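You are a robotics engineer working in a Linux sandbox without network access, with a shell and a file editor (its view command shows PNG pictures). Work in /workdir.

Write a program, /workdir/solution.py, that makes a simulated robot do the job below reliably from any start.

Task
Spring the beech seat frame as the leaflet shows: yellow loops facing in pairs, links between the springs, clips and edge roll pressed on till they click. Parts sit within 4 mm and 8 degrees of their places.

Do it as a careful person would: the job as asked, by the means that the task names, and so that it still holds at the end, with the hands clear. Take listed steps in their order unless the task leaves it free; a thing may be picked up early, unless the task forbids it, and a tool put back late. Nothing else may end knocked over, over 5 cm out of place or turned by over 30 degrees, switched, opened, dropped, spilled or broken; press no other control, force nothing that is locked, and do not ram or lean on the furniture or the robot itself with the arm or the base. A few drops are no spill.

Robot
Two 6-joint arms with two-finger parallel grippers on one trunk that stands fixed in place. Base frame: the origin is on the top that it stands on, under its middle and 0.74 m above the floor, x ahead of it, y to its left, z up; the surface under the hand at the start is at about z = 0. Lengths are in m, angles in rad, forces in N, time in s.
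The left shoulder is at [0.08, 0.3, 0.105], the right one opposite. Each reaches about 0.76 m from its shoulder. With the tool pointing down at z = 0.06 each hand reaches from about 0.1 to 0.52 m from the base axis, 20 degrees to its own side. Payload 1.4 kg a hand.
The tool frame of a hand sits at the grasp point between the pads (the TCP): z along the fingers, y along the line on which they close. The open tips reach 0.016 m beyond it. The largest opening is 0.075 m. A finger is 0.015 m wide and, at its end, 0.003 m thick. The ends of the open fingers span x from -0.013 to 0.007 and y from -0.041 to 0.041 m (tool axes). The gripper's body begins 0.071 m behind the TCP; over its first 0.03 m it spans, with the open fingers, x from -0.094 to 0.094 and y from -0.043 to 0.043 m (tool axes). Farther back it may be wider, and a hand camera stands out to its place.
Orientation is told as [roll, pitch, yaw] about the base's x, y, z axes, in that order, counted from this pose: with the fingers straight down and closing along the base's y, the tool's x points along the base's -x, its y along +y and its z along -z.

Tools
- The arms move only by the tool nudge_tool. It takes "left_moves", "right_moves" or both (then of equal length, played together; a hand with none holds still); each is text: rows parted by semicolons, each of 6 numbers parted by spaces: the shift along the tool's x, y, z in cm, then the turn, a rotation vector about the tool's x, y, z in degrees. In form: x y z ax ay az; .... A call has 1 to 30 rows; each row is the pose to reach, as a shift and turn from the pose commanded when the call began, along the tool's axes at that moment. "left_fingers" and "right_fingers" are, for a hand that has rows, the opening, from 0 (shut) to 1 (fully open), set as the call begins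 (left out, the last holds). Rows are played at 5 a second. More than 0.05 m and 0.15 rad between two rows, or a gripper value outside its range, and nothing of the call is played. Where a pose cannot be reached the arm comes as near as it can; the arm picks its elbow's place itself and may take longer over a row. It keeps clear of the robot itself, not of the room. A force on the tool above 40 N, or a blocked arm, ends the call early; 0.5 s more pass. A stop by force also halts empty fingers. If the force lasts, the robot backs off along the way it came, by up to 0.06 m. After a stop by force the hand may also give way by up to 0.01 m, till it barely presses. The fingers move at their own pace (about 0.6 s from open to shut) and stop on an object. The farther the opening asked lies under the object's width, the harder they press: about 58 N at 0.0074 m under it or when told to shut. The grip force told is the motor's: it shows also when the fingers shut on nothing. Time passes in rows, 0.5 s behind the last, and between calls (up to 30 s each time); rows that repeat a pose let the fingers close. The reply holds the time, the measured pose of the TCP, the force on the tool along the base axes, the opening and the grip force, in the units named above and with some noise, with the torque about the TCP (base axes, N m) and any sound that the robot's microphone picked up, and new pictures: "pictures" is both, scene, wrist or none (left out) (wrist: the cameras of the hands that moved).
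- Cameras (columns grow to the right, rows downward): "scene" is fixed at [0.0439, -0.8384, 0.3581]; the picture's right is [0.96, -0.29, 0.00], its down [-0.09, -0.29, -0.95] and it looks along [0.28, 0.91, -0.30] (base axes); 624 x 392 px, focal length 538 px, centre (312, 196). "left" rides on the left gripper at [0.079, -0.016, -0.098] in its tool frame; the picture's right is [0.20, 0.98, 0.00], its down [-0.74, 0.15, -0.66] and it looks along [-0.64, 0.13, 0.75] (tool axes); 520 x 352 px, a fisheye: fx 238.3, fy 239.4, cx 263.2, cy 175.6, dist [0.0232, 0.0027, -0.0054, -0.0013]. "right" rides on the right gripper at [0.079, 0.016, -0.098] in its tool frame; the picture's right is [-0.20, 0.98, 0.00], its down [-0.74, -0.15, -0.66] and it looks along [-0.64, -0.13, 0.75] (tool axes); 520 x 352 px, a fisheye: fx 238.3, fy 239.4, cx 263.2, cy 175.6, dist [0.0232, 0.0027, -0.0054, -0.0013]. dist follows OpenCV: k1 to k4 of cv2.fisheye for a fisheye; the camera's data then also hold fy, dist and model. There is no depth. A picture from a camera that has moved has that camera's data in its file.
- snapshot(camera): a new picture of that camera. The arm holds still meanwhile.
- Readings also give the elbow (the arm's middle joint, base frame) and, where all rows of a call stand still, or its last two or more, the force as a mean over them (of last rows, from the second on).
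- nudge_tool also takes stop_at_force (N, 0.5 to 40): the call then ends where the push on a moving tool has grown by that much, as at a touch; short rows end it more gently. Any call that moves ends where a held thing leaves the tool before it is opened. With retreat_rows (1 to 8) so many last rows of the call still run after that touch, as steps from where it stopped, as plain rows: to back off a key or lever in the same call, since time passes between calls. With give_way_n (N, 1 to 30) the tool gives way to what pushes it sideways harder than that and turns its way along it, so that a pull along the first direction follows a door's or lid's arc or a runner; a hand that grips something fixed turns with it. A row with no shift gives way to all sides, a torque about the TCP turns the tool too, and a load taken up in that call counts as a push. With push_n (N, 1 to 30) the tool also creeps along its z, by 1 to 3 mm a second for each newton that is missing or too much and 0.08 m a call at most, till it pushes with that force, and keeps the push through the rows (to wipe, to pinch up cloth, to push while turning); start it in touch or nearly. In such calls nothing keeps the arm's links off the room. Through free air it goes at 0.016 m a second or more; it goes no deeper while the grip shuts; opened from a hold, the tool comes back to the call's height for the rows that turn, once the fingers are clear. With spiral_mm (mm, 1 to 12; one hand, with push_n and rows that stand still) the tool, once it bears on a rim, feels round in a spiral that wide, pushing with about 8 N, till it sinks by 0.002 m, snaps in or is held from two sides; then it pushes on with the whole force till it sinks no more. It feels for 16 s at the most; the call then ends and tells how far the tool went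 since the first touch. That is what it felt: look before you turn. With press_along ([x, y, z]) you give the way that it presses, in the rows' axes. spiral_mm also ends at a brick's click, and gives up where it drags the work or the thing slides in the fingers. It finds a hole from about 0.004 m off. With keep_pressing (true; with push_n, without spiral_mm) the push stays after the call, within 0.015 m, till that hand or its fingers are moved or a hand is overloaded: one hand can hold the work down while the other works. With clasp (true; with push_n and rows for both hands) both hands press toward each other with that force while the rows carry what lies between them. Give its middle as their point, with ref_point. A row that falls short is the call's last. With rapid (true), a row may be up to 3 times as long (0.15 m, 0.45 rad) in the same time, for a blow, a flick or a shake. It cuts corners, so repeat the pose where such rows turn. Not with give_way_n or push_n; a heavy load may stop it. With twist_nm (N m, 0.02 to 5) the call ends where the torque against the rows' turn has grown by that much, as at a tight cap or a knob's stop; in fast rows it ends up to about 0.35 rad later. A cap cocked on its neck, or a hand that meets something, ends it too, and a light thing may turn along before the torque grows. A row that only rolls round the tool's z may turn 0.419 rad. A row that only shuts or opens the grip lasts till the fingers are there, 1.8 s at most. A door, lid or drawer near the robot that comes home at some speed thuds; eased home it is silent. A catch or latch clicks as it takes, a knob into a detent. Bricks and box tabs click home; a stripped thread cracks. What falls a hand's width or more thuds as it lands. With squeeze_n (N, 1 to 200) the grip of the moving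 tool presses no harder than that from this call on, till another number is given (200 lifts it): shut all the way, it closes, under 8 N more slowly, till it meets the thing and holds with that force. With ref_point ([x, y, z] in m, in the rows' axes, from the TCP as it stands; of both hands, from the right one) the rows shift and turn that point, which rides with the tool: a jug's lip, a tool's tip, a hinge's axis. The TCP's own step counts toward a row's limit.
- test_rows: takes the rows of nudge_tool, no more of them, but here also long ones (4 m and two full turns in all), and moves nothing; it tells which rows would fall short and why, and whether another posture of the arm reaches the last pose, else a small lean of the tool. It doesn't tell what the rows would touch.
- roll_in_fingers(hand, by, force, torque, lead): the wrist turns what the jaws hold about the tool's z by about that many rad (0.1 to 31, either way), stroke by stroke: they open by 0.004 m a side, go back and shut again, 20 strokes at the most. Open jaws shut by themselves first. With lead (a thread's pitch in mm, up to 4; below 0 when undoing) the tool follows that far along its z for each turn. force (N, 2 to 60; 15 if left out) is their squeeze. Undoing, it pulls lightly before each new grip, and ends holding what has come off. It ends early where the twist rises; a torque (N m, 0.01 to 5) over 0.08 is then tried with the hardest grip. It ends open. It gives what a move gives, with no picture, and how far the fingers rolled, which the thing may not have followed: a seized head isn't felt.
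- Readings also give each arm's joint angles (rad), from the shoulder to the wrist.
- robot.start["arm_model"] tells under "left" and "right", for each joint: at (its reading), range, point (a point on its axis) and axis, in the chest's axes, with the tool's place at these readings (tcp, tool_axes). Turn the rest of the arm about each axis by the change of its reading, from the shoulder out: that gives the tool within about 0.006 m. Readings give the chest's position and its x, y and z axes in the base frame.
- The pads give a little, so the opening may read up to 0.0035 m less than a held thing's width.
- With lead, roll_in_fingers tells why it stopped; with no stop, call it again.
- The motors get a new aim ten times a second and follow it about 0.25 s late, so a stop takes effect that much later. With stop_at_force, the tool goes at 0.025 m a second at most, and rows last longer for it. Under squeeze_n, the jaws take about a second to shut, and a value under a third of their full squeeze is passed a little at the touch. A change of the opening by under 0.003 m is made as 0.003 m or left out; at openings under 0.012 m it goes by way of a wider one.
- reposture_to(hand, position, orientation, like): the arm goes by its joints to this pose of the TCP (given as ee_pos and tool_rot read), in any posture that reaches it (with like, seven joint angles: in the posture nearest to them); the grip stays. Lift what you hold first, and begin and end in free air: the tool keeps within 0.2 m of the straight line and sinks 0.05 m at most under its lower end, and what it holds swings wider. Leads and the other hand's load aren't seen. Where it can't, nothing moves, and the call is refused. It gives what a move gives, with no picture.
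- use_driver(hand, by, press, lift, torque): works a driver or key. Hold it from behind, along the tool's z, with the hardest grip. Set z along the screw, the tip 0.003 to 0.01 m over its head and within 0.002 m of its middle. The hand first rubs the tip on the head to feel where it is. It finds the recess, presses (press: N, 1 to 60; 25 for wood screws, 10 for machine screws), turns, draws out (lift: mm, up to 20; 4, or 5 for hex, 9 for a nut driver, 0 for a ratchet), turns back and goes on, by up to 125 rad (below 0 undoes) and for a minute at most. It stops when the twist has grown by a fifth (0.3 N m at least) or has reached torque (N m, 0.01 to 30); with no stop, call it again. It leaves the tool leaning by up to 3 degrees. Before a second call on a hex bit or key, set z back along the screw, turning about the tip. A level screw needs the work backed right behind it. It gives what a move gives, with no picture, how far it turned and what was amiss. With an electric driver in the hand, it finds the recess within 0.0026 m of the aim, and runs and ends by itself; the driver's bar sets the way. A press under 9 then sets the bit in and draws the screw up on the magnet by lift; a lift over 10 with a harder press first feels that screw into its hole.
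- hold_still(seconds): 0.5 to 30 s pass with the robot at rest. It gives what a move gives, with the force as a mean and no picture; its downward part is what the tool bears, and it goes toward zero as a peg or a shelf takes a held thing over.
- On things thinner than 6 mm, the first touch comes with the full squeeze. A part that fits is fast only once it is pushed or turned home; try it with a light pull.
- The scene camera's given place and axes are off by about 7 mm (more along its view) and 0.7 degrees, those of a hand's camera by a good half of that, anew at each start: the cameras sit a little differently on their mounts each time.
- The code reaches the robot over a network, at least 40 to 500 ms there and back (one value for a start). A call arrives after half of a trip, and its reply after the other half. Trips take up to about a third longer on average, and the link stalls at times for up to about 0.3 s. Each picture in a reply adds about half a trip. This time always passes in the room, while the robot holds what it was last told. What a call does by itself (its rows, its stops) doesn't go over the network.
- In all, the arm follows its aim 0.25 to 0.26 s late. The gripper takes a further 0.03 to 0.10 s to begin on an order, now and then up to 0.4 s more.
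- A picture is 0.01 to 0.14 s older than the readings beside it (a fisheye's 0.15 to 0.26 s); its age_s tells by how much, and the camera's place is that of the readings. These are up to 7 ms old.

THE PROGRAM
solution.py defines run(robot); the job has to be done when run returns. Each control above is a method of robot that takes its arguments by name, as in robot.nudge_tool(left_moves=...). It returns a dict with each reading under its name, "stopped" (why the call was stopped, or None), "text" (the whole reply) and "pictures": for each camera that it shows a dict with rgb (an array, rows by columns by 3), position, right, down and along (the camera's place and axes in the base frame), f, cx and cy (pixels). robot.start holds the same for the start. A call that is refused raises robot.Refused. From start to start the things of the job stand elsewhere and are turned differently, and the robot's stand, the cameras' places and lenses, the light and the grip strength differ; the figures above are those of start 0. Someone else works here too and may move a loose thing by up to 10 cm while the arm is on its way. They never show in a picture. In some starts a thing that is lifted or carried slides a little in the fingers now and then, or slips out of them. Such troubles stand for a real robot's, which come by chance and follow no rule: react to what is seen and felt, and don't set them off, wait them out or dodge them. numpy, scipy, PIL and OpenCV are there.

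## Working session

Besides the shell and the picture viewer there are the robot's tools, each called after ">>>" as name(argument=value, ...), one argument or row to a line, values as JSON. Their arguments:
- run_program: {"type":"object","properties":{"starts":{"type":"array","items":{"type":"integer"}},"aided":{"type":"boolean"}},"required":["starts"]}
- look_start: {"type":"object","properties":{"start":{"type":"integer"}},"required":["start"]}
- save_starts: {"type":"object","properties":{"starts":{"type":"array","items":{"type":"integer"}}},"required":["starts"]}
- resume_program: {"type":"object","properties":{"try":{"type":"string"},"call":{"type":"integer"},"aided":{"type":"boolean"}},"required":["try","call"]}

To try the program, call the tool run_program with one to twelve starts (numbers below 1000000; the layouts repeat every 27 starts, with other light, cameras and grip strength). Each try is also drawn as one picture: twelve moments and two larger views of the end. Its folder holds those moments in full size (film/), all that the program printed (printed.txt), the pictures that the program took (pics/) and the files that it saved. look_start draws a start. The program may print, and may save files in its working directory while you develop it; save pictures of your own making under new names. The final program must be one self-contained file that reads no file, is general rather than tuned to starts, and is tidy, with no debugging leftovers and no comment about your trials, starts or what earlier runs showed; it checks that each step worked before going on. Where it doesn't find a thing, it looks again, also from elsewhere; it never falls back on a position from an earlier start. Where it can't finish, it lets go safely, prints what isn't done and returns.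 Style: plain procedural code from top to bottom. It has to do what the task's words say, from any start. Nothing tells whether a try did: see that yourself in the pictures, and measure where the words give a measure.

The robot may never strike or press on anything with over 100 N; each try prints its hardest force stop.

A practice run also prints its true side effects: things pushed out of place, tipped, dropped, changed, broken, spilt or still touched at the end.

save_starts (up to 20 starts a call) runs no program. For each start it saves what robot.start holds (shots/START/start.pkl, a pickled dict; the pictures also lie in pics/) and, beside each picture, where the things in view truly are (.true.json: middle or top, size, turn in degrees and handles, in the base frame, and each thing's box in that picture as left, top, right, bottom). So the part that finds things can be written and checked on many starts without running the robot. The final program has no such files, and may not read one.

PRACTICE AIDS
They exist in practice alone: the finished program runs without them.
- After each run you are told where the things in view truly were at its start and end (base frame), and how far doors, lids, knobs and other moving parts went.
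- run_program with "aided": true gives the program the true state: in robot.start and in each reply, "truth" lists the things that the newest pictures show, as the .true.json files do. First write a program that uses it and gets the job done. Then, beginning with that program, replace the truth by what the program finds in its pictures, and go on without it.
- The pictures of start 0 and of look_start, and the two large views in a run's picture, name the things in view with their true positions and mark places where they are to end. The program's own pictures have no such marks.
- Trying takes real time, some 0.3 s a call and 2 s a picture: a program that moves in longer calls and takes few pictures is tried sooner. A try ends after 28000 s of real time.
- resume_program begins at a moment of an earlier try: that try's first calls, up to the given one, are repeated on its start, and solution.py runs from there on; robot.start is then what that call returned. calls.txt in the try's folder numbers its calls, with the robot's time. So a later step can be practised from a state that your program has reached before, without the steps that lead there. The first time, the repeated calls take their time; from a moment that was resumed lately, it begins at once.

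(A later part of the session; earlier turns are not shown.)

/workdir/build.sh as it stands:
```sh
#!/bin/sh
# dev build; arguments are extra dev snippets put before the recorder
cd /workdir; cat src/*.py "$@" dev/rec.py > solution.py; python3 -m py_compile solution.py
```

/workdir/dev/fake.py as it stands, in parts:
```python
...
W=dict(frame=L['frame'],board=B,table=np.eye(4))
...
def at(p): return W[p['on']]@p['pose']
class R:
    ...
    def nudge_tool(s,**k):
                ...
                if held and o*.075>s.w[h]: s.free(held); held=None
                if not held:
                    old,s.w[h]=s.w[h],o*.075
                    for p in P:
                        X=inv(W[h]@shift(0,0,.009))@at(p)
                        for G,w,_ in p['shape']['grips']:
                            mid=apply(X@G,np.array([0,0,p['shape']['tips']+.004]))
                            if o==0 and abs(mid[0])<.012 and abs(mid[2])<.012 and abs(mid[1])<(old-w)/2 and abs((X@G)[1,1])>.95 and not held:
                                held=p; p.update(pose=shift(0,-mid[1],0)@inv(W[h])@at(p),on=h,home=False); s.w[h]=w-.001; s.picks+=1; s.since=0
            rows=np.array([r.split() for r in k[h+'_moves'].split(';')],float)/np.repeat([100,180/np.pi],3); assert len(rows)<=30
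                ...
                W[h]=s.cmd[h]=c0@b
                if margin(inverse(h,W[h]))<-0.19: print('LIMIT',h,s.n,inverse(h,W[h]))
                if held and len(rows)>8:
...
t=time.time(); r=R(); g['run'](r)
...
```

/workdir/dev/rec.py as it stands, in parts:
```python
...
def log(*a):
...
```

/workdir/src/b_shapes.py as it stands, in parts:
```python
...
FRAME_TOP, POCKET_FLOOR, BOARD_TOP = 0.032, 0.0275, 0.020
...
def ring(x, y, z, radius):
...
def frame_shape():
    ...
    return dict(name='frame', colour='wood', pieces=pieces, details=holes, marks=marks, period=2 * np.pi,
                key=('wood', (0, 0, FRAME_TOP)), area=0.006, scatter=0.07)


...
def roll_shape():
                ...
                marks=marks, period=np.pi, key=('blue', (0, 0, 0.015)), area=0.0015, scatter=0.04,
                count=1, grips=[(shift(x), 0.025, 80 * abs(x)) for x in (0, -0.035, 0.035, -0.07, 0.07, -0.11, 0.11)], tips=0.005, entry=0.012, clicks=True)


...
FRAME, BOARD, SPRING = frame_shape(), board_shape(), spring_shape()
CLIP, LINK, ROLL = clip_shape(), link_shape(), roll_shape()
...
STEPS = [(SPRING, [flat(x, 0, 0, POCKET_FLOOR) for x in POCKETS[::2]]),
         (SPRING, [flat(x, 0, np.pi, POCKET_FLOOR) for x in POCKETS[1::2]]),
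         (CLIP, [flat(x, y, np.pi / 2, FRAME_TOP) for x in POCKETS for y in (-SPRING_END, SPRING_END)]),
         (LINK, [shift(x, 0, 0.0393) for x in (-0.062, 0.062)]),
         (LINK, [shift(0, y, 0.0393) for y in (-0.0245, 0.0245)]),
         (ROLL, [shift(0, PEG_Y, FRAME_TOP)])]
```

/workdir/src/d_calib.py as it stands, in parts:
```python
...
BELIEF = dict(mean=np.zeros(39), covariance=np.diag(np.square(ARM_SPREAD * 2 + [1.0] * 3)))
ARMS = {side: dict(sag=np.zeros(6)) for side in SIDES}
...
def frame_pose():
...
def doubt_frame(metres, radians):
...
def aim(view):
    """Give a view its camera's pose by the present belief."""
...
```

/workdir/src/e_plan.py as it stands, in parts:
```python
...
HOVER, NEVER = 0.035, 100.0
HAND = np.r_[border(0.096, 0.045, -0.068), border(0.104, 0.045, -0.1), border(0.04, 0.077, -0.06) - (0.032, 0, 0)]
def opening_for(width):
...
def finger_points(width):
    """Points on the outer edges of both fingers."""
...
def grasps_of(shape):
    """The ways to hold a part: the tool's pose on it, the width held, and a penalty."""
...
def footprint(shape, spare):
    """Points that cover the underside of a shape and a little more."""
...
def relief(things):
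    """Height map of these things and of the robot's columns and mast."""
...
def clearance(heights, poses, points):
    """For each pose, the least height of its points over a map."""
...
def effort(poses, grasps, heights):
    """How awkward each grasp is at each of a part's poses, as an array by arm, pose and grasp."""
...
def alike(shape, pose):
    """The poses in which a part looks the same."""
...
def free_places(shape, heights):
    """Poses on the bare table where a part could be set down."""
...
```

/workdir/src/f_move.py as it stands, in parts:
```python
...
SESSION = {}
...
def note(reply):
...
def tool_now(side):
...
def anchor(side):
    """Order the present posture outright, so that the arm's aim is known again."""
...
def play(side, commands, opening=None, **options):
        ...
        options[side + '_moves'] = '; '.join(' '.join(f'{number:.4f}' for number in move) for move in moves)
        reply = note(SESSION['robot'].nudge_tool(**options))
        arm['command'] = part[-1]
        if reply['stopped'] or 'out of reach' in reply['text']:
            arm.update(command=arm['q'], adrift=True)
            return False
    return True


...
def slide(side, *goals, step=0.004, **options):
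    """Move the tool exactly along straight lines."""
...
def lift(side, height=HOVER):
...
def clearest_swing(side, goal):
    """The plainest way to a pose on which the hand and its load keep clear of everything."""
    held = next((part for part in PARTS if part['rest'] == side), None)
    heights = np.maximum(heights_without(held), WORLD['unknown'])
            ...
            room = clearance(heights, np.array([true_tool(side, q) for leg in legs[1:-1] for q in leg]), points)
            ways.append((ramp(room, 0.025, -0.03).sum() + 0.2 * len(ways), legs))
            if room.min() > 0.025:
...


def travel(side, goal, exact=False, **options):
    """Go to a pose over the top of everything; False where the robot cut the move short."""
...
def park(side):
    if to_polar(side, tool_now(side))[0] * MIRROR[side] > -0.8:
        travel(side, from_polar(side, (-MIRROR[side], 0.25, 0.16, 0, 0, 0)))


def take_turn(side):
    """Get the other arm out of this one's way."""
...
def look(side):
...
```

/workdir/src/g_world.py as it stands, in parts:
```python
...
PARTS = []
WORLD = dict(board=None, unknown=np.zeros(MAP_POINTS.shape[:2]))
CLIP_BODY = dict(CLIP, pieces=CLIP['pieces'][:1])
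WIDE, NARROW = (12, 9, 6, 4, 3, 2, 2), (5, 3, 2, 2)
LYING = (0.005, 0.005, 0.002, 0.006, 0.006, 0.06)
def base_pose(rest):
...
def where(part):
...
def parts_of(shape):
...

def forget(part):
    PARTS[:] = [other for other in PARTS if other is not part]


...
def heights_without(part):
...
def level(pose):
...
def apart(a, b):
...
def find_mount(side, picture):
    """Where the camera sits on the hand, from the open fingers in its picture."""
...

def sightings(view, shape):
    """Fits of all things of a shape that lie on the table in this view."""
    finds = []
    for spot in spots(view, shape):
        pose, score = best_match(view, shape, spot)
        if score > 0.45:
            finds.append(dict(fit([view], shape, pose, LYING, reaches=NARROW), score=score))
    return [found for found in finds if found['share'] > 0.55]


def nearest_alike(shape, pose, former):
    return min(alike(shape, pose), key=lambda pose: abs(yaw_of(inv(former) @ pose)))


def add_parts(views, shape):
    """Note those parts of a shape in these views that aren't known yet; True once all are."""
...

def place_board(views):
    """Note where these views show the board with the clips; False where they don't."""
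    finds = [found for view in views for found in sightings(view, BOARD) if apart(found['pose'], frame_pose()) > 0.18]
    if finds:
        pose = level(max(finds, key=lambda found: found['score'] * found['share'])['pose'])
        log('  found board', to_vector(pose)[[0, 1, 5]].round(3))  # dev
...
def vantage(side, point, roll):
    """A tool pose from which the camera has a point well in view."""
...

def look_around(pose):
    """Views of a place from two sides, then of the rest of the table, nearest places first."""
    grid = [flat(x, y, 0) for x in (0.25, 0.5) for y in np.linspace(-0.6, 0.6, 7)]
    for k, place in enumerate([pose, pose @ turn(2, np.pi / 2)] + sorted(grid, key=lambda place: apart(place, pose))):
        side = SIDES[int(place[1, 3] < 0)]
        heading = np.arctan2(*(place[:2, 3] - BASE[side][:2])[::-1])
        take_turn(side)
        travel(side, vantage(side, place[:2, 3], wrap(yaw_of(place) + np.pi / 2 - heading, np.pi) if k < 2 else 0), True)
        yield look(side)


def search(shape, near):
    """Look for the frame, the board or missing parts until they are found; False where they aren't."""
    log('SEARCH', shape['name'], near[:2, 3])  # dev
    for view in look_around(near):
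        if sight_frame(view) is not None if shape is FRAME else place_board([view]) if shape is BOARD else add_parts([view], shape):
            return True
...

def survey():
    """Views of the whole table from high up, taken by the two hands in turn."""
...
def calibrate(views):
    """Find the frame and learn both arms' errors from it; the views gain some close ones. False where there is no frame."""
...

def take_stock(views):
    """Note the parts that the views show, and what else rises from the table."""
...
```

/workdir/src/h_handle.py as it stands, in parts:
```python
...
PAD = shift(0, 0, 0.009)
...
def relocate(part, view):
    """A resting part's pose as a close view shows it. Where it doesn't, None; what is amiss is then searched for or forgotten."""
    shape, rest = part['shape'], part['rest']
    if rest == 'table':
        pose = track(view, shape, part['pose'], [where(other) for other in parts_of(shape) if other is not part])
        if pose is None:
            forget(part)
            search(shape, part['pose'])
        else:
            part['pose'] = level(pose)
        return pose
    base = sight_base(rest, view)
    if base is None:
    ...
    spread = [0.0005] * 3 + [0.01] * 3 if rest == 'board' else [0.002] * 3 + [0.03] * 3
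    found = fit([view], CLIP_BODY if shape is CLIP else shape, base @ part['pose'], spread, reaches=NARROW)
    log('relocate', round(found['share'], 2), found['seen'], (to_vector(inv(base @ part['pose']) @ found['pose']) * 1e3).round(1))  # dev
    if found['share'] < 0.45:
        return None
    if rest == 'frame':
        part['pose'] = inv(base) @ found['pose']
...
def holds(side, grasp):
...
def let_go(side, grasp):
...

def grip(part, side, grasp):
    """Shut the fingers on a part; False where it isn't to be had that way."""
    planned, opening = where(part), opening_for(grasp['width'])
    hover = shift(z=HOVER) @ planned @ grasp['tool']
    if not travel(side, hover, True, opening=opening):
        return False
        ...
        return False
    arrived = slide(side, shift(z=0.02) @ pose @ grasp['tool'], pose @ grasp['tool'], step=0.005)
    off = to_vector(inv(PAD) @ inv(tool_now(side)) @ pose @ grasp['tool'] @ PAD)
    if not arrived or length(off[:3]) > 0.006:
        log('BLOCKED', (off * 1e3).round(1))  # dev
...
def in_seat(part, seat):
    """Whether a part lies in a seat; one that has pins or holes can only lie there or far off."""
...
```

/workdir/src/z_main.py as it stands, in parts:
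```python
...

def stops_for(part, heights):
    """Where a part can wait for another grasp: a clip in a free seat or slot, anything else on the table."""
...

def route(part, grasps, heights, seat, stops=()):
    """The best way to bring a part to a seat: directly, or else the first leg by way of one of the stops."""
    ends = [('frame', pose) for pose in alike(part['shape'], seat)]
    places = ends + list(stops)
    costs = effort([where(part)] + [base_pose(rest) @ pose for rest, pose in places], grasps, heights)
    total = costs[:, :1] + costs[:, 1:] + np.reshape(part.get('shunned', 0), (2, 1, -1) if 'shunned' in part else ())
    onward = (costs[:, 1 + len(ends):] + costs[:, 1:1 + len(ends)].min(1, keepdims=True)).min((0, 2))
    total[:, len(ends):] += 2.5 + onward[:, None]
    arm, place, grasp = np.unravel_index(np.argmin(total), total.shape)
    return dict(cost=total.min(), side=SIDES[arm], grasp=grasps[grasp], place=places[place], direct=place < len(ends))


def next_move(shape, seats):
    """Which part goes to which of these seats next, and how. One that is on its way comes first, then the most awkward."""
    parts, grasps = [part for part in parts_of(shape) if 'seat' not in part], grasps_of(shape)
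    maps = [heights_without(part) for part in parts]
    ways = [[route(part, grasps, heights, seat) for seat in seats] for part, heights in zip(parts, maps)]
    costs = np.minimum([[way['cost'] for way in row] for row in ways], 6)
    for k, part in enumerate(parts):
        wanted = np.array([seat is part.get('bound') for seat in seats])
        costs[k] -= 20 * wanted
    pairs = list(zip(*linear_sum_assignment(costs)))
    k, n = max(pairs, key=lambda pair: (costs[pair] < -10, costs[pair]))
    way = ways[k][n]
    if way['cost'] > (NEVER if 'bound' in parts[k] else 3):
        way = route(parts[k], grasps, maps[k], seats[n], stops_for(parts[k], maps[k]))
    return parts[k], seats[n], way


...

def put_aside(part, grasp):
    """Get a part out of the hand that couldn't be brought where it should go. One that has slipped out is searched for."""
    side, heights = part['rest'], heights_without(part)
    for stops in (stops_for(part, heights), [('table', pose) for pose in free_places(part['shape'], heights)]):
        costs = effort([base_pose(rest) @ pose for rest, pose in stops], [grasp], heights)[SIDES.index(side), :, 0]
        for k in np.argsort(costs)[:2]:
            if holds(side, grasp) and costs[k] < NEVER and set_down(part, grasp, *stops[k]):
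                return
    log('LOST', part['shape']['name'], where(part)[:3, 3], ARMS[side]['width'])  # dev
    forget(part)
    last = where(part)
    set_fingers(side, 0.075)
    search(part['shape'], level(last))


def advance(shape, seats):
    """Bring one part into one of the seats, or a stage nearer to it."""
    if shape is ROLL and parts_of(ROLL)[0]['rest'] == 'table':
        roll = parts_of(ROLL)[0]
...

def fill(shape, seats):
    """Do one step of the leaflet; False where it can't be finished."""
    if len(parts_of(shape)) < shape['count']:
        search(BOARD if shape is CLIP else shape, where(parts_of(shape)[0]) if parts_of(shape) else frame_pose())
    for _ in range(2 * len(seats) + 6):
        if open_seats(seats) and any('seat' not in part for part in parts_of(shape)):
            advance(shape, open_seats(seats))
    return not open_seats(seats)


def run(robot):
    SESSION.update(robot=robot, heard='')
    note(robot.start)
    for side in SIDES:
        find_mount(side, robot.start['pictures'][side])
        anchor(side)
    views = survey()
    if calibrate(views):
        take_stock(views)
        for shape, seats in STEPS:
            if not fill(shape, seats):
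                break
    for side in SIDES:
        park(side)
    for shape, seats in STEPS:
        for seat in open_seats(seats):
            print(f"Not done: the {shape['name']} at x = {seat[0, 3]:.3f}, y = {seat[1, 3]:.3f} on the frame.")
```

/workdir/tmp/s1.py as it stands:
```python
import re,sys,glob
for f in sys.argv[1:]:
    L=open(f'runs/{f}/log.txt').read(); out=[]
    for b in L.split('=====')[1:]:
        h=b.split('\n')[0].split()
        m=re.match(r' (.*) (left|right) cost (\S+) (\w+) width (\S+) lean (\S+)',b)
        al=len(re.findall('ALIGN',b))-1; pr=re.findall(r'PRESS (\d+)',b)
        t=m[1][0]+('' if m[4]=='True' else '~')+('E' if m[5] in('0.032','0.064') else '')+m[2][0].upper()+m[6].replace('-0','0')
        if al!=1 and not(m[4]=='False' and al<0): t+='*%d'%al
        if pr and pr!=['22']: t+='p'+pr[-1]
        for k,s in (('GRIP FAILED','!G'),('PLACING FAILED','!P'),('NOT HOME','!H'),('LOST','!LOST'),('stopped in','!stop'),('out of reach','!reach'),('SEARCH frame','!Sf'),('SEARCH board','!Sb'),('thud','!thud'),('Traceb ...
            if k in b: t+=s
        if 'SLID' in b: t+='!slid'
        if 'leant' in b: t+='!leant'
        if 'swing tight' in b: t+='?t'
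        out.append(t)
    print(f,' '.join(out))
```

```bash
cd /workdir && rm -rf tmp/src_v3 && cp -r src tmp/src_v3 && python3 - <<'E'
import re
def sub(f,a,b,n=1):
    s=open(f).read(); assert s.count(a)>=1,(f,a); assert n!=1 or s.count(a)==1,(f,a,s.count(a)); open(f,'w').write(s.replace(a,b))
def func(f,name,new):
    s=open(f).read(); m=re.search(r'^def %s\(.*?(?=^\S|\Z)'%name,s,re.S|re.M) if False else re.search(r'^def %s\([^\n]*\n(?:(?:[ \t][^\n]*)?\n)*'%name,s,re.M)
    assert m,(f,name); tail='\n\n' if m.end()<len(s) else ''
    open(f,'w').write(s[:m.start()]+(new.strip('\n')+'\n'+tail if new else '')+s[m.end():])
open('tmp/ed.py','w').write('''import re
def sub(f,a,b,n=1):
    s=open(f).read(); assert s.count(a)>=1,(f,a); assert n!=1 or s.count(a)==1,(f,a,s.count(a)); open(f,'w').write(s.replace(a,b))
def func(f,name,new):
    s=open(f).read(); m=re.search(r'^def %s\\([^\\n]*\\n(?:(?:[ \\t][^\\n]*)?\\n)*'%name,s,re.M)
    assert m,(f,name); tail='\\n\\n' if m.end()<len(s) else ''
    open(f,'w').write(s[:m.start()]+(new.strip('\\n')+'\\n'+tail if new else '')+s[m.end():])
A,B,C,D,E,F,G,H,Z=['/workdir/src/%s.py'%n for n in 'a_geom b_shapes c_sight d_calib e_plan f_move g_world h_handle z_main'.split()]
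''')
exec(open('tmp/ed.py').read())

# shapes
sub(B,"for x in (0, -0.035, 0.035, -0.07, 0.07, -0.11, 0.11)]","for x in (0, -0.035, 0.035, -0.07, 0.07)]")
sub(B,"key=('wood', (0, 0, FRAME_TOP)), area=0.006, scatter=0.07)",
"""key=('wood', (0, 0, FRAME_TOP)), area=0.006, scatter=0.07, tips=0.014,
                grips=[(flat(x, y, np.pi / 2), 0.028, 10 * abs(y + 0.01)) for x in (-0.146, 0.146) for y in (-0.055, -0.01, 0.035)])""")

# moving
sub(F,"""        reply = note(SESSION['robot'].nudge_tool(**options))
""","""        try:
            reply = note(SESSION['robot'].nudge_tool(**options))
        except SESSION['robot'].Refused:
            return False
""")
sub(F,"ways.append((ramp(room, 0.025, -0.03).sum() + 0.2 * len(ways), legs))","ways.append((np.sum(ramp(room, 0.025, -0.03) - 3 * np.minimum(room, 0)) + 0.2 * len(ways), legs))")
sub(F,"(-MIRROR[side], 0.25, 0.16, 0, 0, 0)","(-MIRROR[side], 0.22, 0.16, 0, 0, 0)")

# world
func(G,'sightings','''
def sightings(view, shape):
    """Fits of all things of a shape that lie on the table beside the frame in this view, the best first."""
    finds = []
    for spot in spots(view, shape):
        pose, score = best_match(view, shape, spot)
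        if score > 0.45 and np.any(np.abs((inv(frame_pose()) @ pose)[:2, 3] + (0, 0.01)) > (0.16, 0.15)):
            found = fit([view], shape, pose, LYING, reaches=NARROW)
            finds += [dict(found, merit=score * found['share'], view=view)] * int(found['share'] > 0.55)
    finds.sort(key=lambda found: -found['merit'])
    return [found for k, found in enumerate(finds) if all(apart(found['pose'], better['pose']) > 0.022 for better in finds[:k])]
''')
func(G,'add_parts','''
def note_parts(views, shape):
    """Match the loose parts of a shape in these views with the known ones, or add them; True once all are known.

    A part's place counts as sure once it has been seen from close by.
    """
    matched = []
    for found in sorted([found for view in views for found in sightings(view, shape)], key=lambda found: -found['merit']):
        pose, camera = level(found['pose']), found['view']['camera']
        near = [part for part in loose(shape) if apart(part['pose'], pose) < 0.045 and (id(part), id(camera)) not in matched]
        if not near and len(parts_of(shape)) < shape['count']:
            log('  found', shape['name'], to_vector(pose)[[0, 1, 5]].round(3), round(found['merit'], 2))  # dev
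            near = [dict(shape=shape, pose=pose, rest='table', sure=False)]
            PARTS.extend(near)
        if near:
            part = min(near, key=lambda part: apart(part['pose'], pose))
            matched.append((id(part), id(camera)))
            if len(views) == 1 and apart(camera, pose) < 1.6 * camera[2, 3]:
                log('  sure', shape['name'], to_vector(pose)[[0, 1, 5]].round(3), round(apart(pose, part['pose']) * 1e3), round(found['merit'], 2))  # dev
                part.update(pose=nearest_alike(shape, pose, part['pose']), sure=True)
    return len(parts_of(shape)) == shape['count']
''')
sub(G,"def forget(part):",'''def loose(shape):
    return [part for part in parts_of(shape) if part['rest'] == 'table']


def forget(part):''')
sub(G,"finds = [found for view in views for found in sightings(view, BOARD) if apart(found['pose'], frame_pose()) > 0.18]","finds = [found for view in views for found in sightings(view, BOARD)]")
sub(G,"key=lambda found: found['score'] * found['share'])['pose'])","key=lambda found: found['merit'])['pose'])")
func(G,'look_around','''
def look_around(pose):
    """Views of a place from two sides, then of the rest of the table, nearest places first."""
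    grid = [flat(x, y, 0) for x in (0.25, 0.5) for y in np.linspace(-0.6, 0.6, 7)]
    for k, place in enumerate([pose, pose @ turn(2, np.pi / 2)] + sorted(grid, key=lambda place: apart(place, pose))):
        side = SIDES[int(place[1, 3] < 0)]
        heading = np.arctan2(*(place[:2, 3] - BASE[side][:2])[::-1])
        tool = vantage(side, place[:2, 3], wrap(yaw_of(place) + np.pi / 2 - heading, np.pi) if k < 2 else 0)
        if k == 0 or clearance(WORLD['unknown'], tool, np.r_[HAND, finger_points(0.075)]) > 0:
            take_turn(side)
            travel(side, tool, True)
            yield look(side)
''')
sub(G,"else add_parts([view], shape):","else note_parts([view], shape):")
sub(G,"def survey():",'''def make_sure(shape):
    """Look from close by at those loose parts of a shape whose places aren't sure; one that isn't there is searched for."""
    for _ in range(2 * shape['count']):
        part = next((part for part in loose(shape) if not part['sure']), None)
        if part is None:
            return
        note_parts([next(look_around(part['pose']))], shape)
        if not part['sure']:
            forget(part)
            search(shape, part['pose'])


def survey():''')
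func(G,'take_stock','''
def map_obstacles(views):
    """Take whatever the views show to be neither bare table nor a known thing for an obstacle, the higher the wider it is."""
    bare = np.max([overhead(view, 'table', 0) for view in views], axis=0) > 0
    known = cv2.dilate(heights_without(None), np.ones((15, 15), np.uint8)) > 0
    WORLD['unknown'] = np.clip(1.7 * CELL * (cv2.distanceTransform((~(bare | known)).astype(np.uint8), cv2.DIST_L2, 3) - 2), 0, 0.6)


def take_stock(views):
    """Note the parts that the views show, and what else rises from the table."""
    views = [aim(view) for view in views]
    for shape in (SPRING, LINK, ROLL):
        note_parts(views, shape)
    place_board(views)
    map_obstacles(views)
''')

# handling
func(H,'track','''
def track(view, shape, guess):
    """The pose of a thing on the table where this view shows it near a guess, else None."""
    found = fit([view], shape, guess, (0.0007, *LYING[1:]) if shape is ROLL else LYING, reaches=WIDE[1:])
    log('track', shape['name'], round(float(found['share']), 2), int(found['seen']), round(apart(found['pose'], guess) * 1e3))  # dev
    return found['pose'] if found['share'] > 0.6 and found['seen'] > 25 else None
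''')
sub(H,"""        pose = track(view, shape, part['pose'], [where(other) for other in parts_of(shape) if other is not part])
        if pose is None:
            forget(part)
            search(shape, part['pose'])
        else:
            part['pose'] = level(pose)
        return pose
""","""        pose = track(view, shape, part['pose'])
        part.update(sure=pose is not None, pose=part['pose'] if pose is None else level(pose))
        return pose
""")
sub(H,"Where it doesn't, None; what is amiss is then searched for or forgotten.","Where it doesn't, None; a frame or board that has gone is then searched for.")
sub(H,'''def grip(part, side, grasp):
    """Shut the fingers on a part; False where it isn't to be had that way."""
    planned, opening = where(part), opening_for(grasp['width'])
    hover = shift(z=HOVER) @ planned @ grasp['tool']
''','''def grip(part, side, grasp, skew=0.0):
    """Shut the fingers on a part, which turns square between them where they come askew; False where it isn't to be had that way."""
    planned, approach, opening = where(part), turn(2, skew) @ grasp['tool'], opening_for(grasp['width'] + 0.025 * abs(skew))
    hover = shift(z=HOVER) @ planned @ approach
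''')
sub(H,"""    arrived = slide(side, shift(z=0.02) @ pose @ grasp['tool'], pose @ grasp['tool'], step=0.005)
    off = to_vector(inv(PAD) @ inv(tool_now(side)) @ pose @ grasp['tool'] @ PAD)
""","""    arrived = slide(side, shift(z=0.02) @ pose @ approach, pose @ approach, step=0.005)
    off = to_vector(inv(PAD) @ inv(tool_now(side)) @ pose @ approach @ PAD)
""")

# job
func(Z,'route','''
def route(part, grasps, heights, seat, stops=()):
    """The best way to bring a part to a seat: directly, or else the first leg by way of one of the stops."""
    ends = [('frame', pose) for pose in alike(part['shape'], seat)]
    places = ends + list(stops)
    skews = np.array(SKEWS if part['shape'] is LINK and part['rest'] == 'table' else SKEWS[:1])
    costs = effort([where(part) @ turn(2, skew) for skew in skews] + [base_pose(rest) @ pose for rest, pose in places], grasps, heights)
    picks, costs = costs[:, :len(skews)], costs[:, len(skews):]
    picks += np.abs(skews)[:, None] * [8 if grasp['width'] < 0.03 else 8 * NEVER for grasp in grasps]
    total = costs + (picks.min(1) + part.get('shunned', 0))[:, None]
    onward = (costs[:, len(ends):] + costs[:, :len(ends)].min(1, keepdims=True)).min((0, 2))
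    total[:, len(ends):] += 2.5 + onward[:, None]
    arm, place, grasp = np.unravel_index(np.argmin(total), total.shape)
    return dict(cost=total.min(), side=SIDES[arm], grasp=grasps[grasp], skew=skews[picks[arm, :, grasp].argmin()],
                place=places[place], direct=place < len(ends))
''')
sub(Z,"def stops_for(","SKEWS = (0, -0.2, 0.2, -0.4, 0.4)\n\n\ndef stops_for(")
func(Z,'next_move','''
def next_move(shape, seats):
    """Which part goes to which of these seats next, and how, or None. One that is on its way comes first, then the most awkward."""
    parts, grasps = [part for part in parts_of(shape) if 'seat' not in part], grasps_of(shape)
    maps = [heights_without(part) for part in parts]
    ways = [[route(part, grasps, heights, seat) for seat in seats] for part, heights in zip(parts, maps)]
    costs = np.reshape([min(way['cost'], 6) - 20 * (seat is part.get('bound')) for part, row in zip(parts, ways)
                        for way, seat in zip(row, seats)], (len(parts), len(seats)))
    for k, n in sorted(zip(*linear_sum_assignment(costs)), key=lambda pair: (costs[pair] > -10, -costs[pair])):
        way = ways[k][n]
        if way['cost'] > (NEVER if 'bound' in parts[k] else 3):
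            way = route(parts[k], grasps, maps[k], seats[n], stops_for(parts[k], maps[k]))
        if way['cost'] < NEVER:
            return parts[k], seats[n], way
    return None
''')
func(Z,'put_aside','''
def put_aside(part, grasp):
    """Get a part out of the hand that couldn't be brought where it should go. One that has slipped out is searched for."""
    side, heights = part['rest'], heights_without(part)
    for stops in (stops_for(part, heights), [('table', pose) for pose in free_places(part['shape'], heights)]):
        costs = effort([base_pose(rest) @ pose for rest, pose in stops], [grasp], heights)[SIDES.index(side), :, 0] if stops else []
        for k in np.argsort(costs)[:2]:
            if holds(side, grasp) and costs[k] < NEVER and set_down(part, grasp, *stops[k]):
                return
    log('LOST', part['shape']['name'], where(part)[:3, 3], ARMS[side]['width'])  # dev
    last = where(part)
    if holds(side, grasp):
        slide(side, shift(z=-clearance(heights, last, footprint(part['shape'], 0))) @ tool_now(side), step=0.005)
    forget(part)
    let_go(side, grasp)
    if part['shape'] is not CLIP:
        search(part['shape'], level(last))
''')
func(Z,'advance','''
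def hardship(shape, seats, frames, heights):
    """For each pose of the frame, how awkward the worst of these seats is to get at."""
    costs = effort([frame @ pose for frame in frames for seat in seats for pose in alike(shape, seat)], grasps_of(shape), heights)
    return costs.min((0, 2)).reshape(len(frames), len(seats), -1).min(2).max(1)


def draw_frame(shape, seats):
    """Where the hands can hardly get at these seats, draw the frame a little way over the table by a side rail."""
    now, grasps = frame_pose(), grasps_of(FRAME)
    others = relief([(BOARD, WORLD['board'])] + [(part['shape'], where(part)) for part in PARTS if part['rest'] != 'frame'])
    worst = hardship(shape, seats, [now], heights_without(None))[0]
    if worst < 5:
        return
    places = np.array([shift(*step) @ now for step in ring(0, 0, 0, 0.042)])
    costs = effort(places, grasps, others) + effort([now], grasps, heights_without(None))
    costs += (3 * hardship(shape, seats, places, others)
              + NEVER * (clearance(np.maximum(others, WORLD['unknown']), places, footprint(FRAME, 0)) < 0))[:, None]
    arm, place, grasp = np.unravel_index(np.argmin(costs), costs.shape)
    side, frame = SIDES[arm], dict(shape=FRAME, pose=np.eye(4), rest='frame')
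    log('DRAW FRAME', worst, side, costs.min(), (places[place] - now)[:2, 3])  # dev
    if costs.min() < min(3 * worst, NEVER):
        take_turn(side)
        if grip(frame, side, grasps[grasp]):
            slide(side, places[place] @ inv(frame['pose']))
            BELIEF['mean'][-3:-1] = where(frame)[:2, 3]
            doubt_frame(0.01, 0.1)
            let_go(side, grasps[grasp])
            search(FRAME, frame_pose())


def advance(part, seat, way):
    """Bring a part into a seat, or a stage nearer to it."""
    shape, side, grasp, (rest, pose) = part['shape'], way['side'], way['grasp'], way['place']
    log('=====', shape['name'], side, 'cost %.1f' % way['cost'], way['direct'], 'width', grasp['width'], 'lean %.0f' % np.degrees(np.arcsin(-grasp['tool'][2, 0])), 'at', (grasp['tool'] @ PAD)[:2, 3].round(2), to_vector(where(part))[[0, 1, 5]].round(3), seat[:2, 3], 'SKEW' * bool(way['skew']))  # dev
    take_turn(side)
    seated = way['direct'] and in_seat(part, seat)
    if not grip(part, side, grasp, way['skew']):
        log('GRIP FAILED')  # dev
        return shun(part, side, grasp)
    part['bound'] = seat
    if not seated:
        lift(side)
        if not (insert(part, grasp, rest, pose) if way['direct'] else set_down(part, grasp, rest, pose)):
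            log('PLACING FAILED')  # dev
            shun(part, side, grasp)
            return put_aside(part, grasp)
    if way['direct']:
        clicked = shape['clicks'] and press(side)
        release(part, grasp, 'frame')
        if clicked:
            part.update(seat=seat, pose=pose)
        elif relocate(part, look(side)) is not None and in_seat(part, seat) and not shape['clicks']:
            part.update(seat=seat)
        else:
            log('NOT HOME')  # dev
            shun(part, side, grasp)
''')
func(Z,'fill','''
def fill(shape, seats):
    """Do one step of the leaflet; False where it can't be finished."""
    if not open_seats(seats):
        return True
    if len(parts_of(shape)) < shape['count']:
        search(BOARD if shape is CLIP else shape, where(parts_of(shape)[0]) if parts_of(shape) else frame_pose())
    stuck = 0
    for attempt in range(2 * len(seats) + 8):
        if not open_seats(seats) or stuck == 3:
            break
        if attempt == 0 or stuck:
            draw_frame(shape, open_seats(seats))
        for part in loose(shape):
            part['sure'] &= shape is not ROLL and not stuck
        make_sure(shape)
        move = next_move(shape, open_seats(seats))
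        stuck = 0 if move else stuck + 1
        if move:
            advance(*move)
        else:  # dev
            log('STUCK')  # dev
    return not open_seats(seats)


def review(shape):
    """Look over the parts of a shape that merely lie in their seats; one that has been knocked out of its seat is to be done again."""
    view = next(look_around(frame_pose()))
    for part in parts_of(shape):
        if 'seat' in part and relocate(part, view) is not None and not in_seat(part, part['seat']):
            log('REOPENED', shape['name'], part['seat'][:2, 3])  # dev
            del part['seat']
''')
func(Z,'run','''
def run(robot):
    SESSION.update(robot=robot, heard='')
    note(robot.start)
    for side in SIDES:
        find_mount(side, robot.start['pictures'][side])
        anchor(side)
    views = survey()
    map_obstacles(views)
    if calibrate(views):
        take_stock(views)
        for count, (shape, seats) in enumerate(STEPS, 1):
            if not fill(shape, seats):
                break
            if shape is not CLIP:
                review(SPRING if shape is SPRING else LINK)
            if not all(fill(*step) for step in STEPS[:count]):
                break
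    for side in SIDES:
        park(side)
    for shape, seats in STEPS:
        for seat in open_seats(seats):
            print(f"Not done: the {shape['name']} at x = {seat[0, 3]:.3f}, y = {seat[1, 3]:.3f} on the frame.")
''')
E
./build.sh && (python3 dev/fake.py 13 & python3 dev/fake.py 9 move:frame:1:0.06:0.01:0.05; wait)
```

```text
event ['move', 'frame', '1', '0.06', '0.01', '0.05']
Not done: the edge roll at x = 0.000, y = -0.146 on the frame.
layout 9 in place 16 of 17; picks 16 calls 344 pics 92 sim 805 s, cpu 41 s
layout 13 in place 17 of 17; picks 23 calls 439 pics 108 sim 1041 s, cpu 48 s
```

```bash
cd /workdir && grep -n -E "DRAW|STUCK|SEARCH|=====|FAILED" /tmp/fake/9/log.txt | tail -12 | cut -c1-170; grep -E "sure|SKEW|REOPEN" /tmp/fake/13/log.txt | cut -c1-150
```

```text
175:[220] ===== clip right cost 0.0 True width 0.016 lean -0 at [ 0. -0.] [ 0.216 -0.596  2.672] [0.093  0.1103] 
192:[242] SEARCH link [ 0.5514 -0.5075]
203:[248] ===== link right cost 0.7 True width 0.018 lean 10 at [ 0. -0.] [ 0.478 -0.485  1.659] [-0.062  0.   ] 
214:[262] ===== link right cost 0.2 True width 0.018 lean -10 at [ 0. -0.] [ 0.402 -0.486  1.083] [0.062 0.   ] 
229:[282] ===== link right cost 1.5 True width 0.018 lean 25 at [ 0. -0.] [ 0.552 -0.508  2.092] [ 0.     -0.0245] 
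240:[296] ===== link right cost 0.4 True width 0.018 lean 15 at [-0.  0.] [ 0.4   -0.63  -1.397] [0.     0.0245] 
259:[317] DRAW FRAME 101.0 right 22.06165616872951 [-0.042  0.   ]
264:[326] STUCK
265:[326] DRAW FRAME 101.0 right 21.95139456560121 [-0.042  0.   ]
270:[334] STUCK
271:[334] DRAW FRAME 101.0 right 21.951440184102236 [-0.042  0.   ]
276:[342] STUCK
[40]   sure spring [ 0.243  0.442 -0.193] 1 0.68
[40]   sure spring [ 0.509  0.474 -0.077] 1 0.64
[42]   sure spring [ 0.51   0.474 -0.086] 0 0.68
[42]   sure spring [0.347 0.49  0.087] 1 0.65
[42]   sure spring [ 0.242  0.442 -0.193] 0 0.63
[44]   sure spring [ 0.243  0.442 -0.198] 1 0.7
[44]   sure spring [0.425 0.508 0.018] 1 0.65
[44]   sure spring [0.347 0.49  0.088] 0 0.65
[44]   sure spring [ 0.51   0.474 -0.085] 0 0.61
[297]   sure link [ 0.456 -0.329 -1.601] 3 0.8
[297]   sure link [ 0.411 -0.194  1.65 ] 2 0.73
[299]   sure link [ 0.412 -0.193 -1.505] 1 0.99
[299]   sure link [ 0.457 -0.328  1.525] 1 0.92
[301]   sure link [ 0.412 -0.193 -1.505] 0 0.99
[301]   sure link [ 0.457 -0.328 -1.618] 0 0.93
[303]   sure link [ 0.549 -0.276 -1.87 ] 2 0.98
[303]   sure link [ 0.412 -0.194 -1.506] 1 0.94
[303]   sure link [ 0.457 -0.329  1.539] 1 0.66
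[305]   sure link [ 0.456 -0.329  1.532] 1 1.0
[305]   sure link [ 0.411 -0.193 -1.505] 1 0.97
[308]   sure link [ 0.411 -0.191 -1.501] 2 0.92
[311]   sure link [ 0.457 -0.329  1.529] 1 1.0
[311]   sure link [ 0.548 -0.276 -1.873] 0 0.99
[311]   sure link [ 0.588 -0.146  1.084] 0 0.91
[311]   sure link [ 0.412 -0.194 -1.507] 3 0.9
[416]   sure edge roll [ 0.339 -0.081  0.074] 1 0.91
```

```bash
cd /workdir && python3 - <<'E'
exec(open('tmp/ed.py').read())
sub(G,"""            travel(side, tool, True)
            yield""","""            travel(side, tool, True, opening=None if held_by(side) else 0.075)
            yield""")
sub(G,"def forget(part):",'''def held_by(side):
    return next((part for part in PARTS if part['rest'] == side), None)


def forget(part):''')
sub(F,"held = next((part for part in PARTS if part['rest'] == side), None)","held = held_by(side)")
f='dev/fake.py'
sub(f,"""                if not held:
                    old,s.w[h]=s.w[h],o*.075
""","""                if not held:
                    old,s.w[h]=s.w[h],o*.075; s.fr=None; t=apply(inv(W['frame'])@W[h],np.array([0,0,.012]))
                    if o==0 and abs(abs(t[0])-.146)<.006 and abs(t[1])<.1 and t[2]<.028: s.fr=(h,inv(W[h])@W['frame']); s.w[h]=.027
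""")
sub(f,"""                if margin(inverse(h,W[h]))<-0.19""","""                if getattr(s,'fr',None) and s.fr[0]==h: W['frame']=level(W[h]@s.fr[1])
                if margin(inverse(h,W[h]))<-0.19""")
E
./build.sh && (python3 dev/fake.py 13 & python3 dev/fake.py 9 move:frame:1:0.06:0.01:0.05; wait);  grep -n -E "DRAW|STUCK|SEARCH|=====|FAILED" /tmp/fake/9/log.txt | tail -6 | cut -c1-170; grep -E "sure link|SKEW|REOPEN|SEARCH" /tmp/fake/13/log.txt | cut -c1-150
```

```text
event ['move', 'frame', '1', '0.06', '0.01', '0.05']
layout 9 in place 17 of 17; picks 17 calls 358 pics 93 sim 831 s, cpu 41 s
layout 13 in place 17 of 17; picks 23 calls 428 pics 103 sim 1014 s, cpu 48 s
248:[312] DRAW FRAME 101.0 right 22.069606050569682 [-0.042  0.   ]
252:[319] SEARCH frame [ 0.3969 -0.1747]
255:[325] STUCK
256:[325] DRAW FRAME 101.0 right 2.3261727005502584 [-0.042  0.   ]
260:[332] SEARCH frame [ 0.3543 -0.175 ]
263:[338] ===== edge roll right cost 0.9 True width 0.025 lean -5 at [-0.  0.] [ 0.399 -0.389  0.053] [ 0.    -0.146] 
[297]   sure link [ 0.411 -0.194  1.636] 2 0.98
[297]   sure link [ 0.584 -0.146 -1.994] 5 0.67
[297]   sure link [ 0.545 -0.275 -1.885] 5 0.6
[299]   sure link [ 0.456 -0.329 -1.612] 2 1.0
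[299]   sure link [ 0.411 -0.194 -1.508] 1 0.98
```

```bash
cd /workdir && python3 - <<'E'
exec(open('tmp/ed.py').read())
sub(Z,"places = np.array([shift(*step) @ now for step in ring(0, 0, 0, 0.042)])","steps = np.r_[ring(0, 0, 0, 0.04), ring(0, 0, 0, 0.075)]\n    places = np.array([shift(*step) @ now for step in steps])")
sub(Z,"costs += (3 * hardship(shape, seats, places, others)\n","costs += (3 * hardship(shape, seats, places, others) + 100 * (length(steps) - 0.04)\n")
E
./build.sh
cat > tmp/fakeall.sh <<'E'
#!/bin/sh
cd /workdir; echo "$@" | tr ' ' '\n' | OMP_NUM_THREADS=1 xargs -P2 -I{} sh -c 'python3 dev/fake.py {} 2>&1 | tr "\n" "|" | cut -c1-250; echo " $(grep -E -o "DRAW|STUCK|SEARCH [a-z]*|FAILED|SKEW|REOPENED|NOT HOME" /tmp/fake/{}/log.txt | sort | uniq -c | tr -s " " | tr "\n" ",")"' | paste - - 
E
chmod +x tmp/fakeall.sh; tmp/fakeall.sh 0 2 3 4 6 7 9 11 16 18 20 22 23 24 25 26
```

```text
layout 0 in place 17 of 17; picks 18 calls 342 pics 89 sim 781 s, cpu 41 s|	 
layout 2 in place 17 of 17; picks 20 calls 370 pics 93 sim 873 s, cpu 48 s|	 
layout 3 in place 17 of 17; picks 18 calls 352 pics 91 sim 832 s, cpu 41 s|	  1 SEARCH spring,
layout 4 in place 17 of 17; picks 22 calls 418 pics 102 sim 983 s, cpu 46 s|	  1 FAILED, 1 SEARCH link,
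layout 6 in place 17 of 17; picks 19 calls 380 pics 94 sim 887 s, cpu 41 s|	  1 DRAW, 1 SEARCH frame,
layout 7 in place 17 of 17; picks 20 calls 374 pics 92 sim 879 s, cpu 40 s|	 
layout 9 in place 17 of 17; picks 18 calls 342 pics 89 sim 784 s, cpu 37 s|	 
layout 11 in place 17 of 17; picks 18 calls 351 pics 90 sim 823 s, cpu 38 s|	  1 FAILED,
layout 18 in place 17 of 17; picks 18 calls 347 pics 89 sim 808 s, cpu 37 s|	 
DROPPED link [0.40740291 0.13017162 0.03546644]|Not done: the link at x = 0.000, y = -0.025 on the frame.|Not done: the link at x = 0.000, y = 0.025 on the frame.|Not done: the edge roll at x = 0.000, y = -0.146 on the frame.|layout 16 in place 14 of	  11 FAILED, 1 NOT HOME, 1 SKEW,
layout 20 in place 17 of 17; picks 20 calls 387 pics 94 sim 921 s, cpu 39 s|	  1 SEARCH spring,
layout 22 in place 17 of 17; picks 18 calls 344 pics 89 sim 809 s, cpu 37 s|	 
layout 24 in place 17 of 17; picks 18 calls 355 pics 91 sim 822 s, cpu 38 s|	  1 SEARCH spring,
DROPPED link [0.29022599 0.19003927 0.03569896]|Not done: the link at x = 0.000, y = -0.025 on the frame.|Not done: the link at x = 0.000, y = 0.025 on the frame.|Not done: the edge roll at x = 0.000, y = -0.146 on the frame.|layout 23 in place 14 of	  11 FAILED, 1 NOT HOME, 1 SEARCH link, 1 SKEW,
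layout 26 in place 17 of 17; picks 19 calls 361 pics 90 sim 862 s, cpu 38 s|	 
layout 25 in place 17 of 17; picks 21 calls 384 pics 95 sim 898 s, cpu 43 s|	 
```

```bash
cd /workdir && grep -A22 SKEW /tmp/fake/16/log.txt | grep -v learn | cut -c1-170; grep -B8 -A3 FAILED /tmp/fake/4/log.txt | grep -v learn| cut -c1-170;  grep -B4 -A3 FAILED /tmp/fake/11/log.txt | grep -v learn| cut -c1-170; grep -B3 -A3 "SEARCH" /tmp/fake/24/log.txt | cut -c1-150
```

```text
[361] ===== link right cost 3.9 True width 0.018 lean 35 at [ 0. -0.] [ 0.596 -0.202 -1.903] [ 0.     -0.0245] SKEW
[365] track link 1.0 83 1
[367] GRIP link right off [-0.  0. -0. -0. -0.  0.] width 0.016999999999999998
[370] held (0.1, 5, [-0.2, -0.0, 0.0, 0.0, 7.4, -0.1]) (0.64, 35, [3.9, -1.8, -7.6, -7.9, 60.0, -20.1])
[370] SLID
[370] ALIGN depth -19.8 [  8.7   1.8  28.6   5.1 -60.4  20.9] [0. 0.]
[372] held (0.57, 32, [-0.2, -0.1, 0.2, -0.4, -7.3, -0.9])
[372] ALIGN depth 8.0 [-0.8  0.2  0.8  0.6  6.7  1.7] [0. 0.]
[376] relocate 0.09 8 [ 1.  -1.6 -1.4  0.9 11.3 -6.2]
[376] NOT HOME
[376] ===== link left cost 0.3 True width 0.018 lean 10 at [-0.  0.] [ 0.408  0.121 -1.623] [ 0.     -0.0245] 
[383] relocate 0.09 8 [-0.6 -0.9 -0.3  2.7 -3.9 18.7]
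[383] GRIP FAILED
[383] ===== link left cost 0.6 True width 0.018 lean -15 at [ 0. -0.] [ 0.408  0.121 -1.623] [ 0.     -0.0245] 
[386] relocate 0.16 14 [ 0.1  0.9 -0.1 -1.   0.9  9.6]
[386] GRIP FAILED
[386] ===== link left cost 1.1 True width 0.018 lean 5 at [ 0. -0.] [ 0.408  0.121 -1.623] [ 0.     -0.0245] 
[356] ALIGN depth -15.9 [-0.2 -0.1 24.7  0.1  2.2  0.7] [0. 0.]
[358] held (0.98, 52, [0.1, -0.2, 0.2, 0.3, 5.6, -1.3])
[358] ALIGN depth 8.0 [ 0.2  0.1  0.8 -0.3  4.5  0.4] [0. 0.]
[362] relocate 1.0 88 [-0.3 -0.2  0.9 -9.8  4.8 -1. ]
[362] ===== link right cost 2.1 True width 0.018 lean 35 at [-0.  0.] [ 0.617 -0.212 -0.19 ] [ 0.     -0.0245] 
[367] track link 0.17 14 1
[367] GRIP FAILED
[370] SEARCH link [ 0.6171 -0.2124]
[374]   found link [ 0.618 -0.204  2.59 ] 0.95
[374]   sure link [ 0.618 -0.204  2.59 ] 0 0.95
[300] relocate 0.99 86 [-0.8  0.5  0.8 11.8  6.2 -1.7]
[300] ===== link right cost 0.7 True width 0.018 lean 20 at [ 0. -0.] [ 0.551 -0.32   2.099] [ 0.     -0.0245] 
[305] track link 0.22 19 5
[305] GRIP FAILED
[308]   sure link [ 0.558 -0.317 -1.345] 7 0.98
[308] ===== link right cost 2.0 True width 0.064 lean 15 at [0. 0.] [ 0.558 -0.317  1.797] [ 0.     -0.0245] 
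[310] track link 0.99 95 1
[40]   sure spring [ 0.266  0.589 -0.088] 0 0.46
[42]   sure spring [ 0.397  0.552 -0.352] 0 0.72
[42]   sure spring [ 0.179  0.572 -0.014] 1 0.61
[42] SEARCH spring [0.5097 0.6024]
[44]   sure spring [ 0.397  0.552 -0.352] 0 0.72
[44]   sure spring [ 0.179  0.572 -0.011] 0 0.62
[46]   sure spring [ 0.397  0.551 -0.353] 1 0.75
```

```bash
cd /workdir && grep -E "(sure|found) link \[ 0.6" /tmp/fake/4/log.txt; grep -E "(sure|found) link \[ 0.55" /tmp/fake/11/log.txt; python3 - <<'E'
exec(open('tmp/ed.py').read())
f='dev/fake.py'
sub(f,"abs((X@G)[1,1])>.95 and not held:\n","abs((X@G)[1,1])>.9 and not held:\n                                Y=at(p); a=wrap(np.arctan2(W[h][1,1],W[h][0,1])-np.arctan2((Y@G)[1,1],(Y@G)[0,1]),np.pi); p.update(on='table',pose=Y@G@turn(2,a)@inv(G))\n")
sub(G,"if len(views) == 1 and apart(camera, pose) < 1.6 * camera[2, 3]:","if len(views) == 1 and apart(camera, pose) < 1.6 * camera[2, 3] and found['share'] > 0.7:")
sub(G,"round(apart(pose, part['pose']) * 1e3), round(found['merit'], 2))","round(apart(pose, part['pose']) * 1e3), round(found['merit'], 2), round(found['share'], 2))")
sub(H,"""    found = fit([view], CLIP_BODY if shape is CLIP else shape, base @ part['pose'], spread, reaches=NARROW)
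""","""    found = fit([view], CLIP_BODY if shape is CLIP else shape, base @ part['pose'], spread, reaches=NARROW)
    if found['share'] < 0.45 and shape is not CLIP:
        wider = fit([view], shape, base @ part['pose'], [0.006] * 3 + [0.15] * 3, reaches=(20, 16, *WIDE))
        found = wider if wider['share'] > 0.65 and wider['seen'] > 40 else found
""")
E
./build.sh; tmp/fakeall.sh 16 23
```

```text
[36]   found link [ 0.609 -0.201 -0.547] 0.88
[280]   sure link [ 0.617 -0.212 -0.19 ] 14 0.38
[374]   found link [ 0.618 -0.204  2.59 ] 0.95
[374]   sure link [ 0.618 -0.204  2.59 ] 0 0.95
[36]   found link [ 0.558 -0.318  1.798] 0.9
[36]   found link [ 0.55  -0.167  1.366] 0.49
[252]   sure link [ 0.551 -0.32  -1.042] 7 0.36
[308]   sure link [ 0.558 -0.317 -1.345] 7 0.98
layout 23 in place 17 of 17; picks 18 calls 356 pics 89 sim 825 s, cpu 38 s|	  1 SEARCH link, 1 SKEW,
layout 16 in place 17 of 17; picks 24 calls 437 pics 104 sim 1037 s, cpu 49 s|	  1 SKEW,
```

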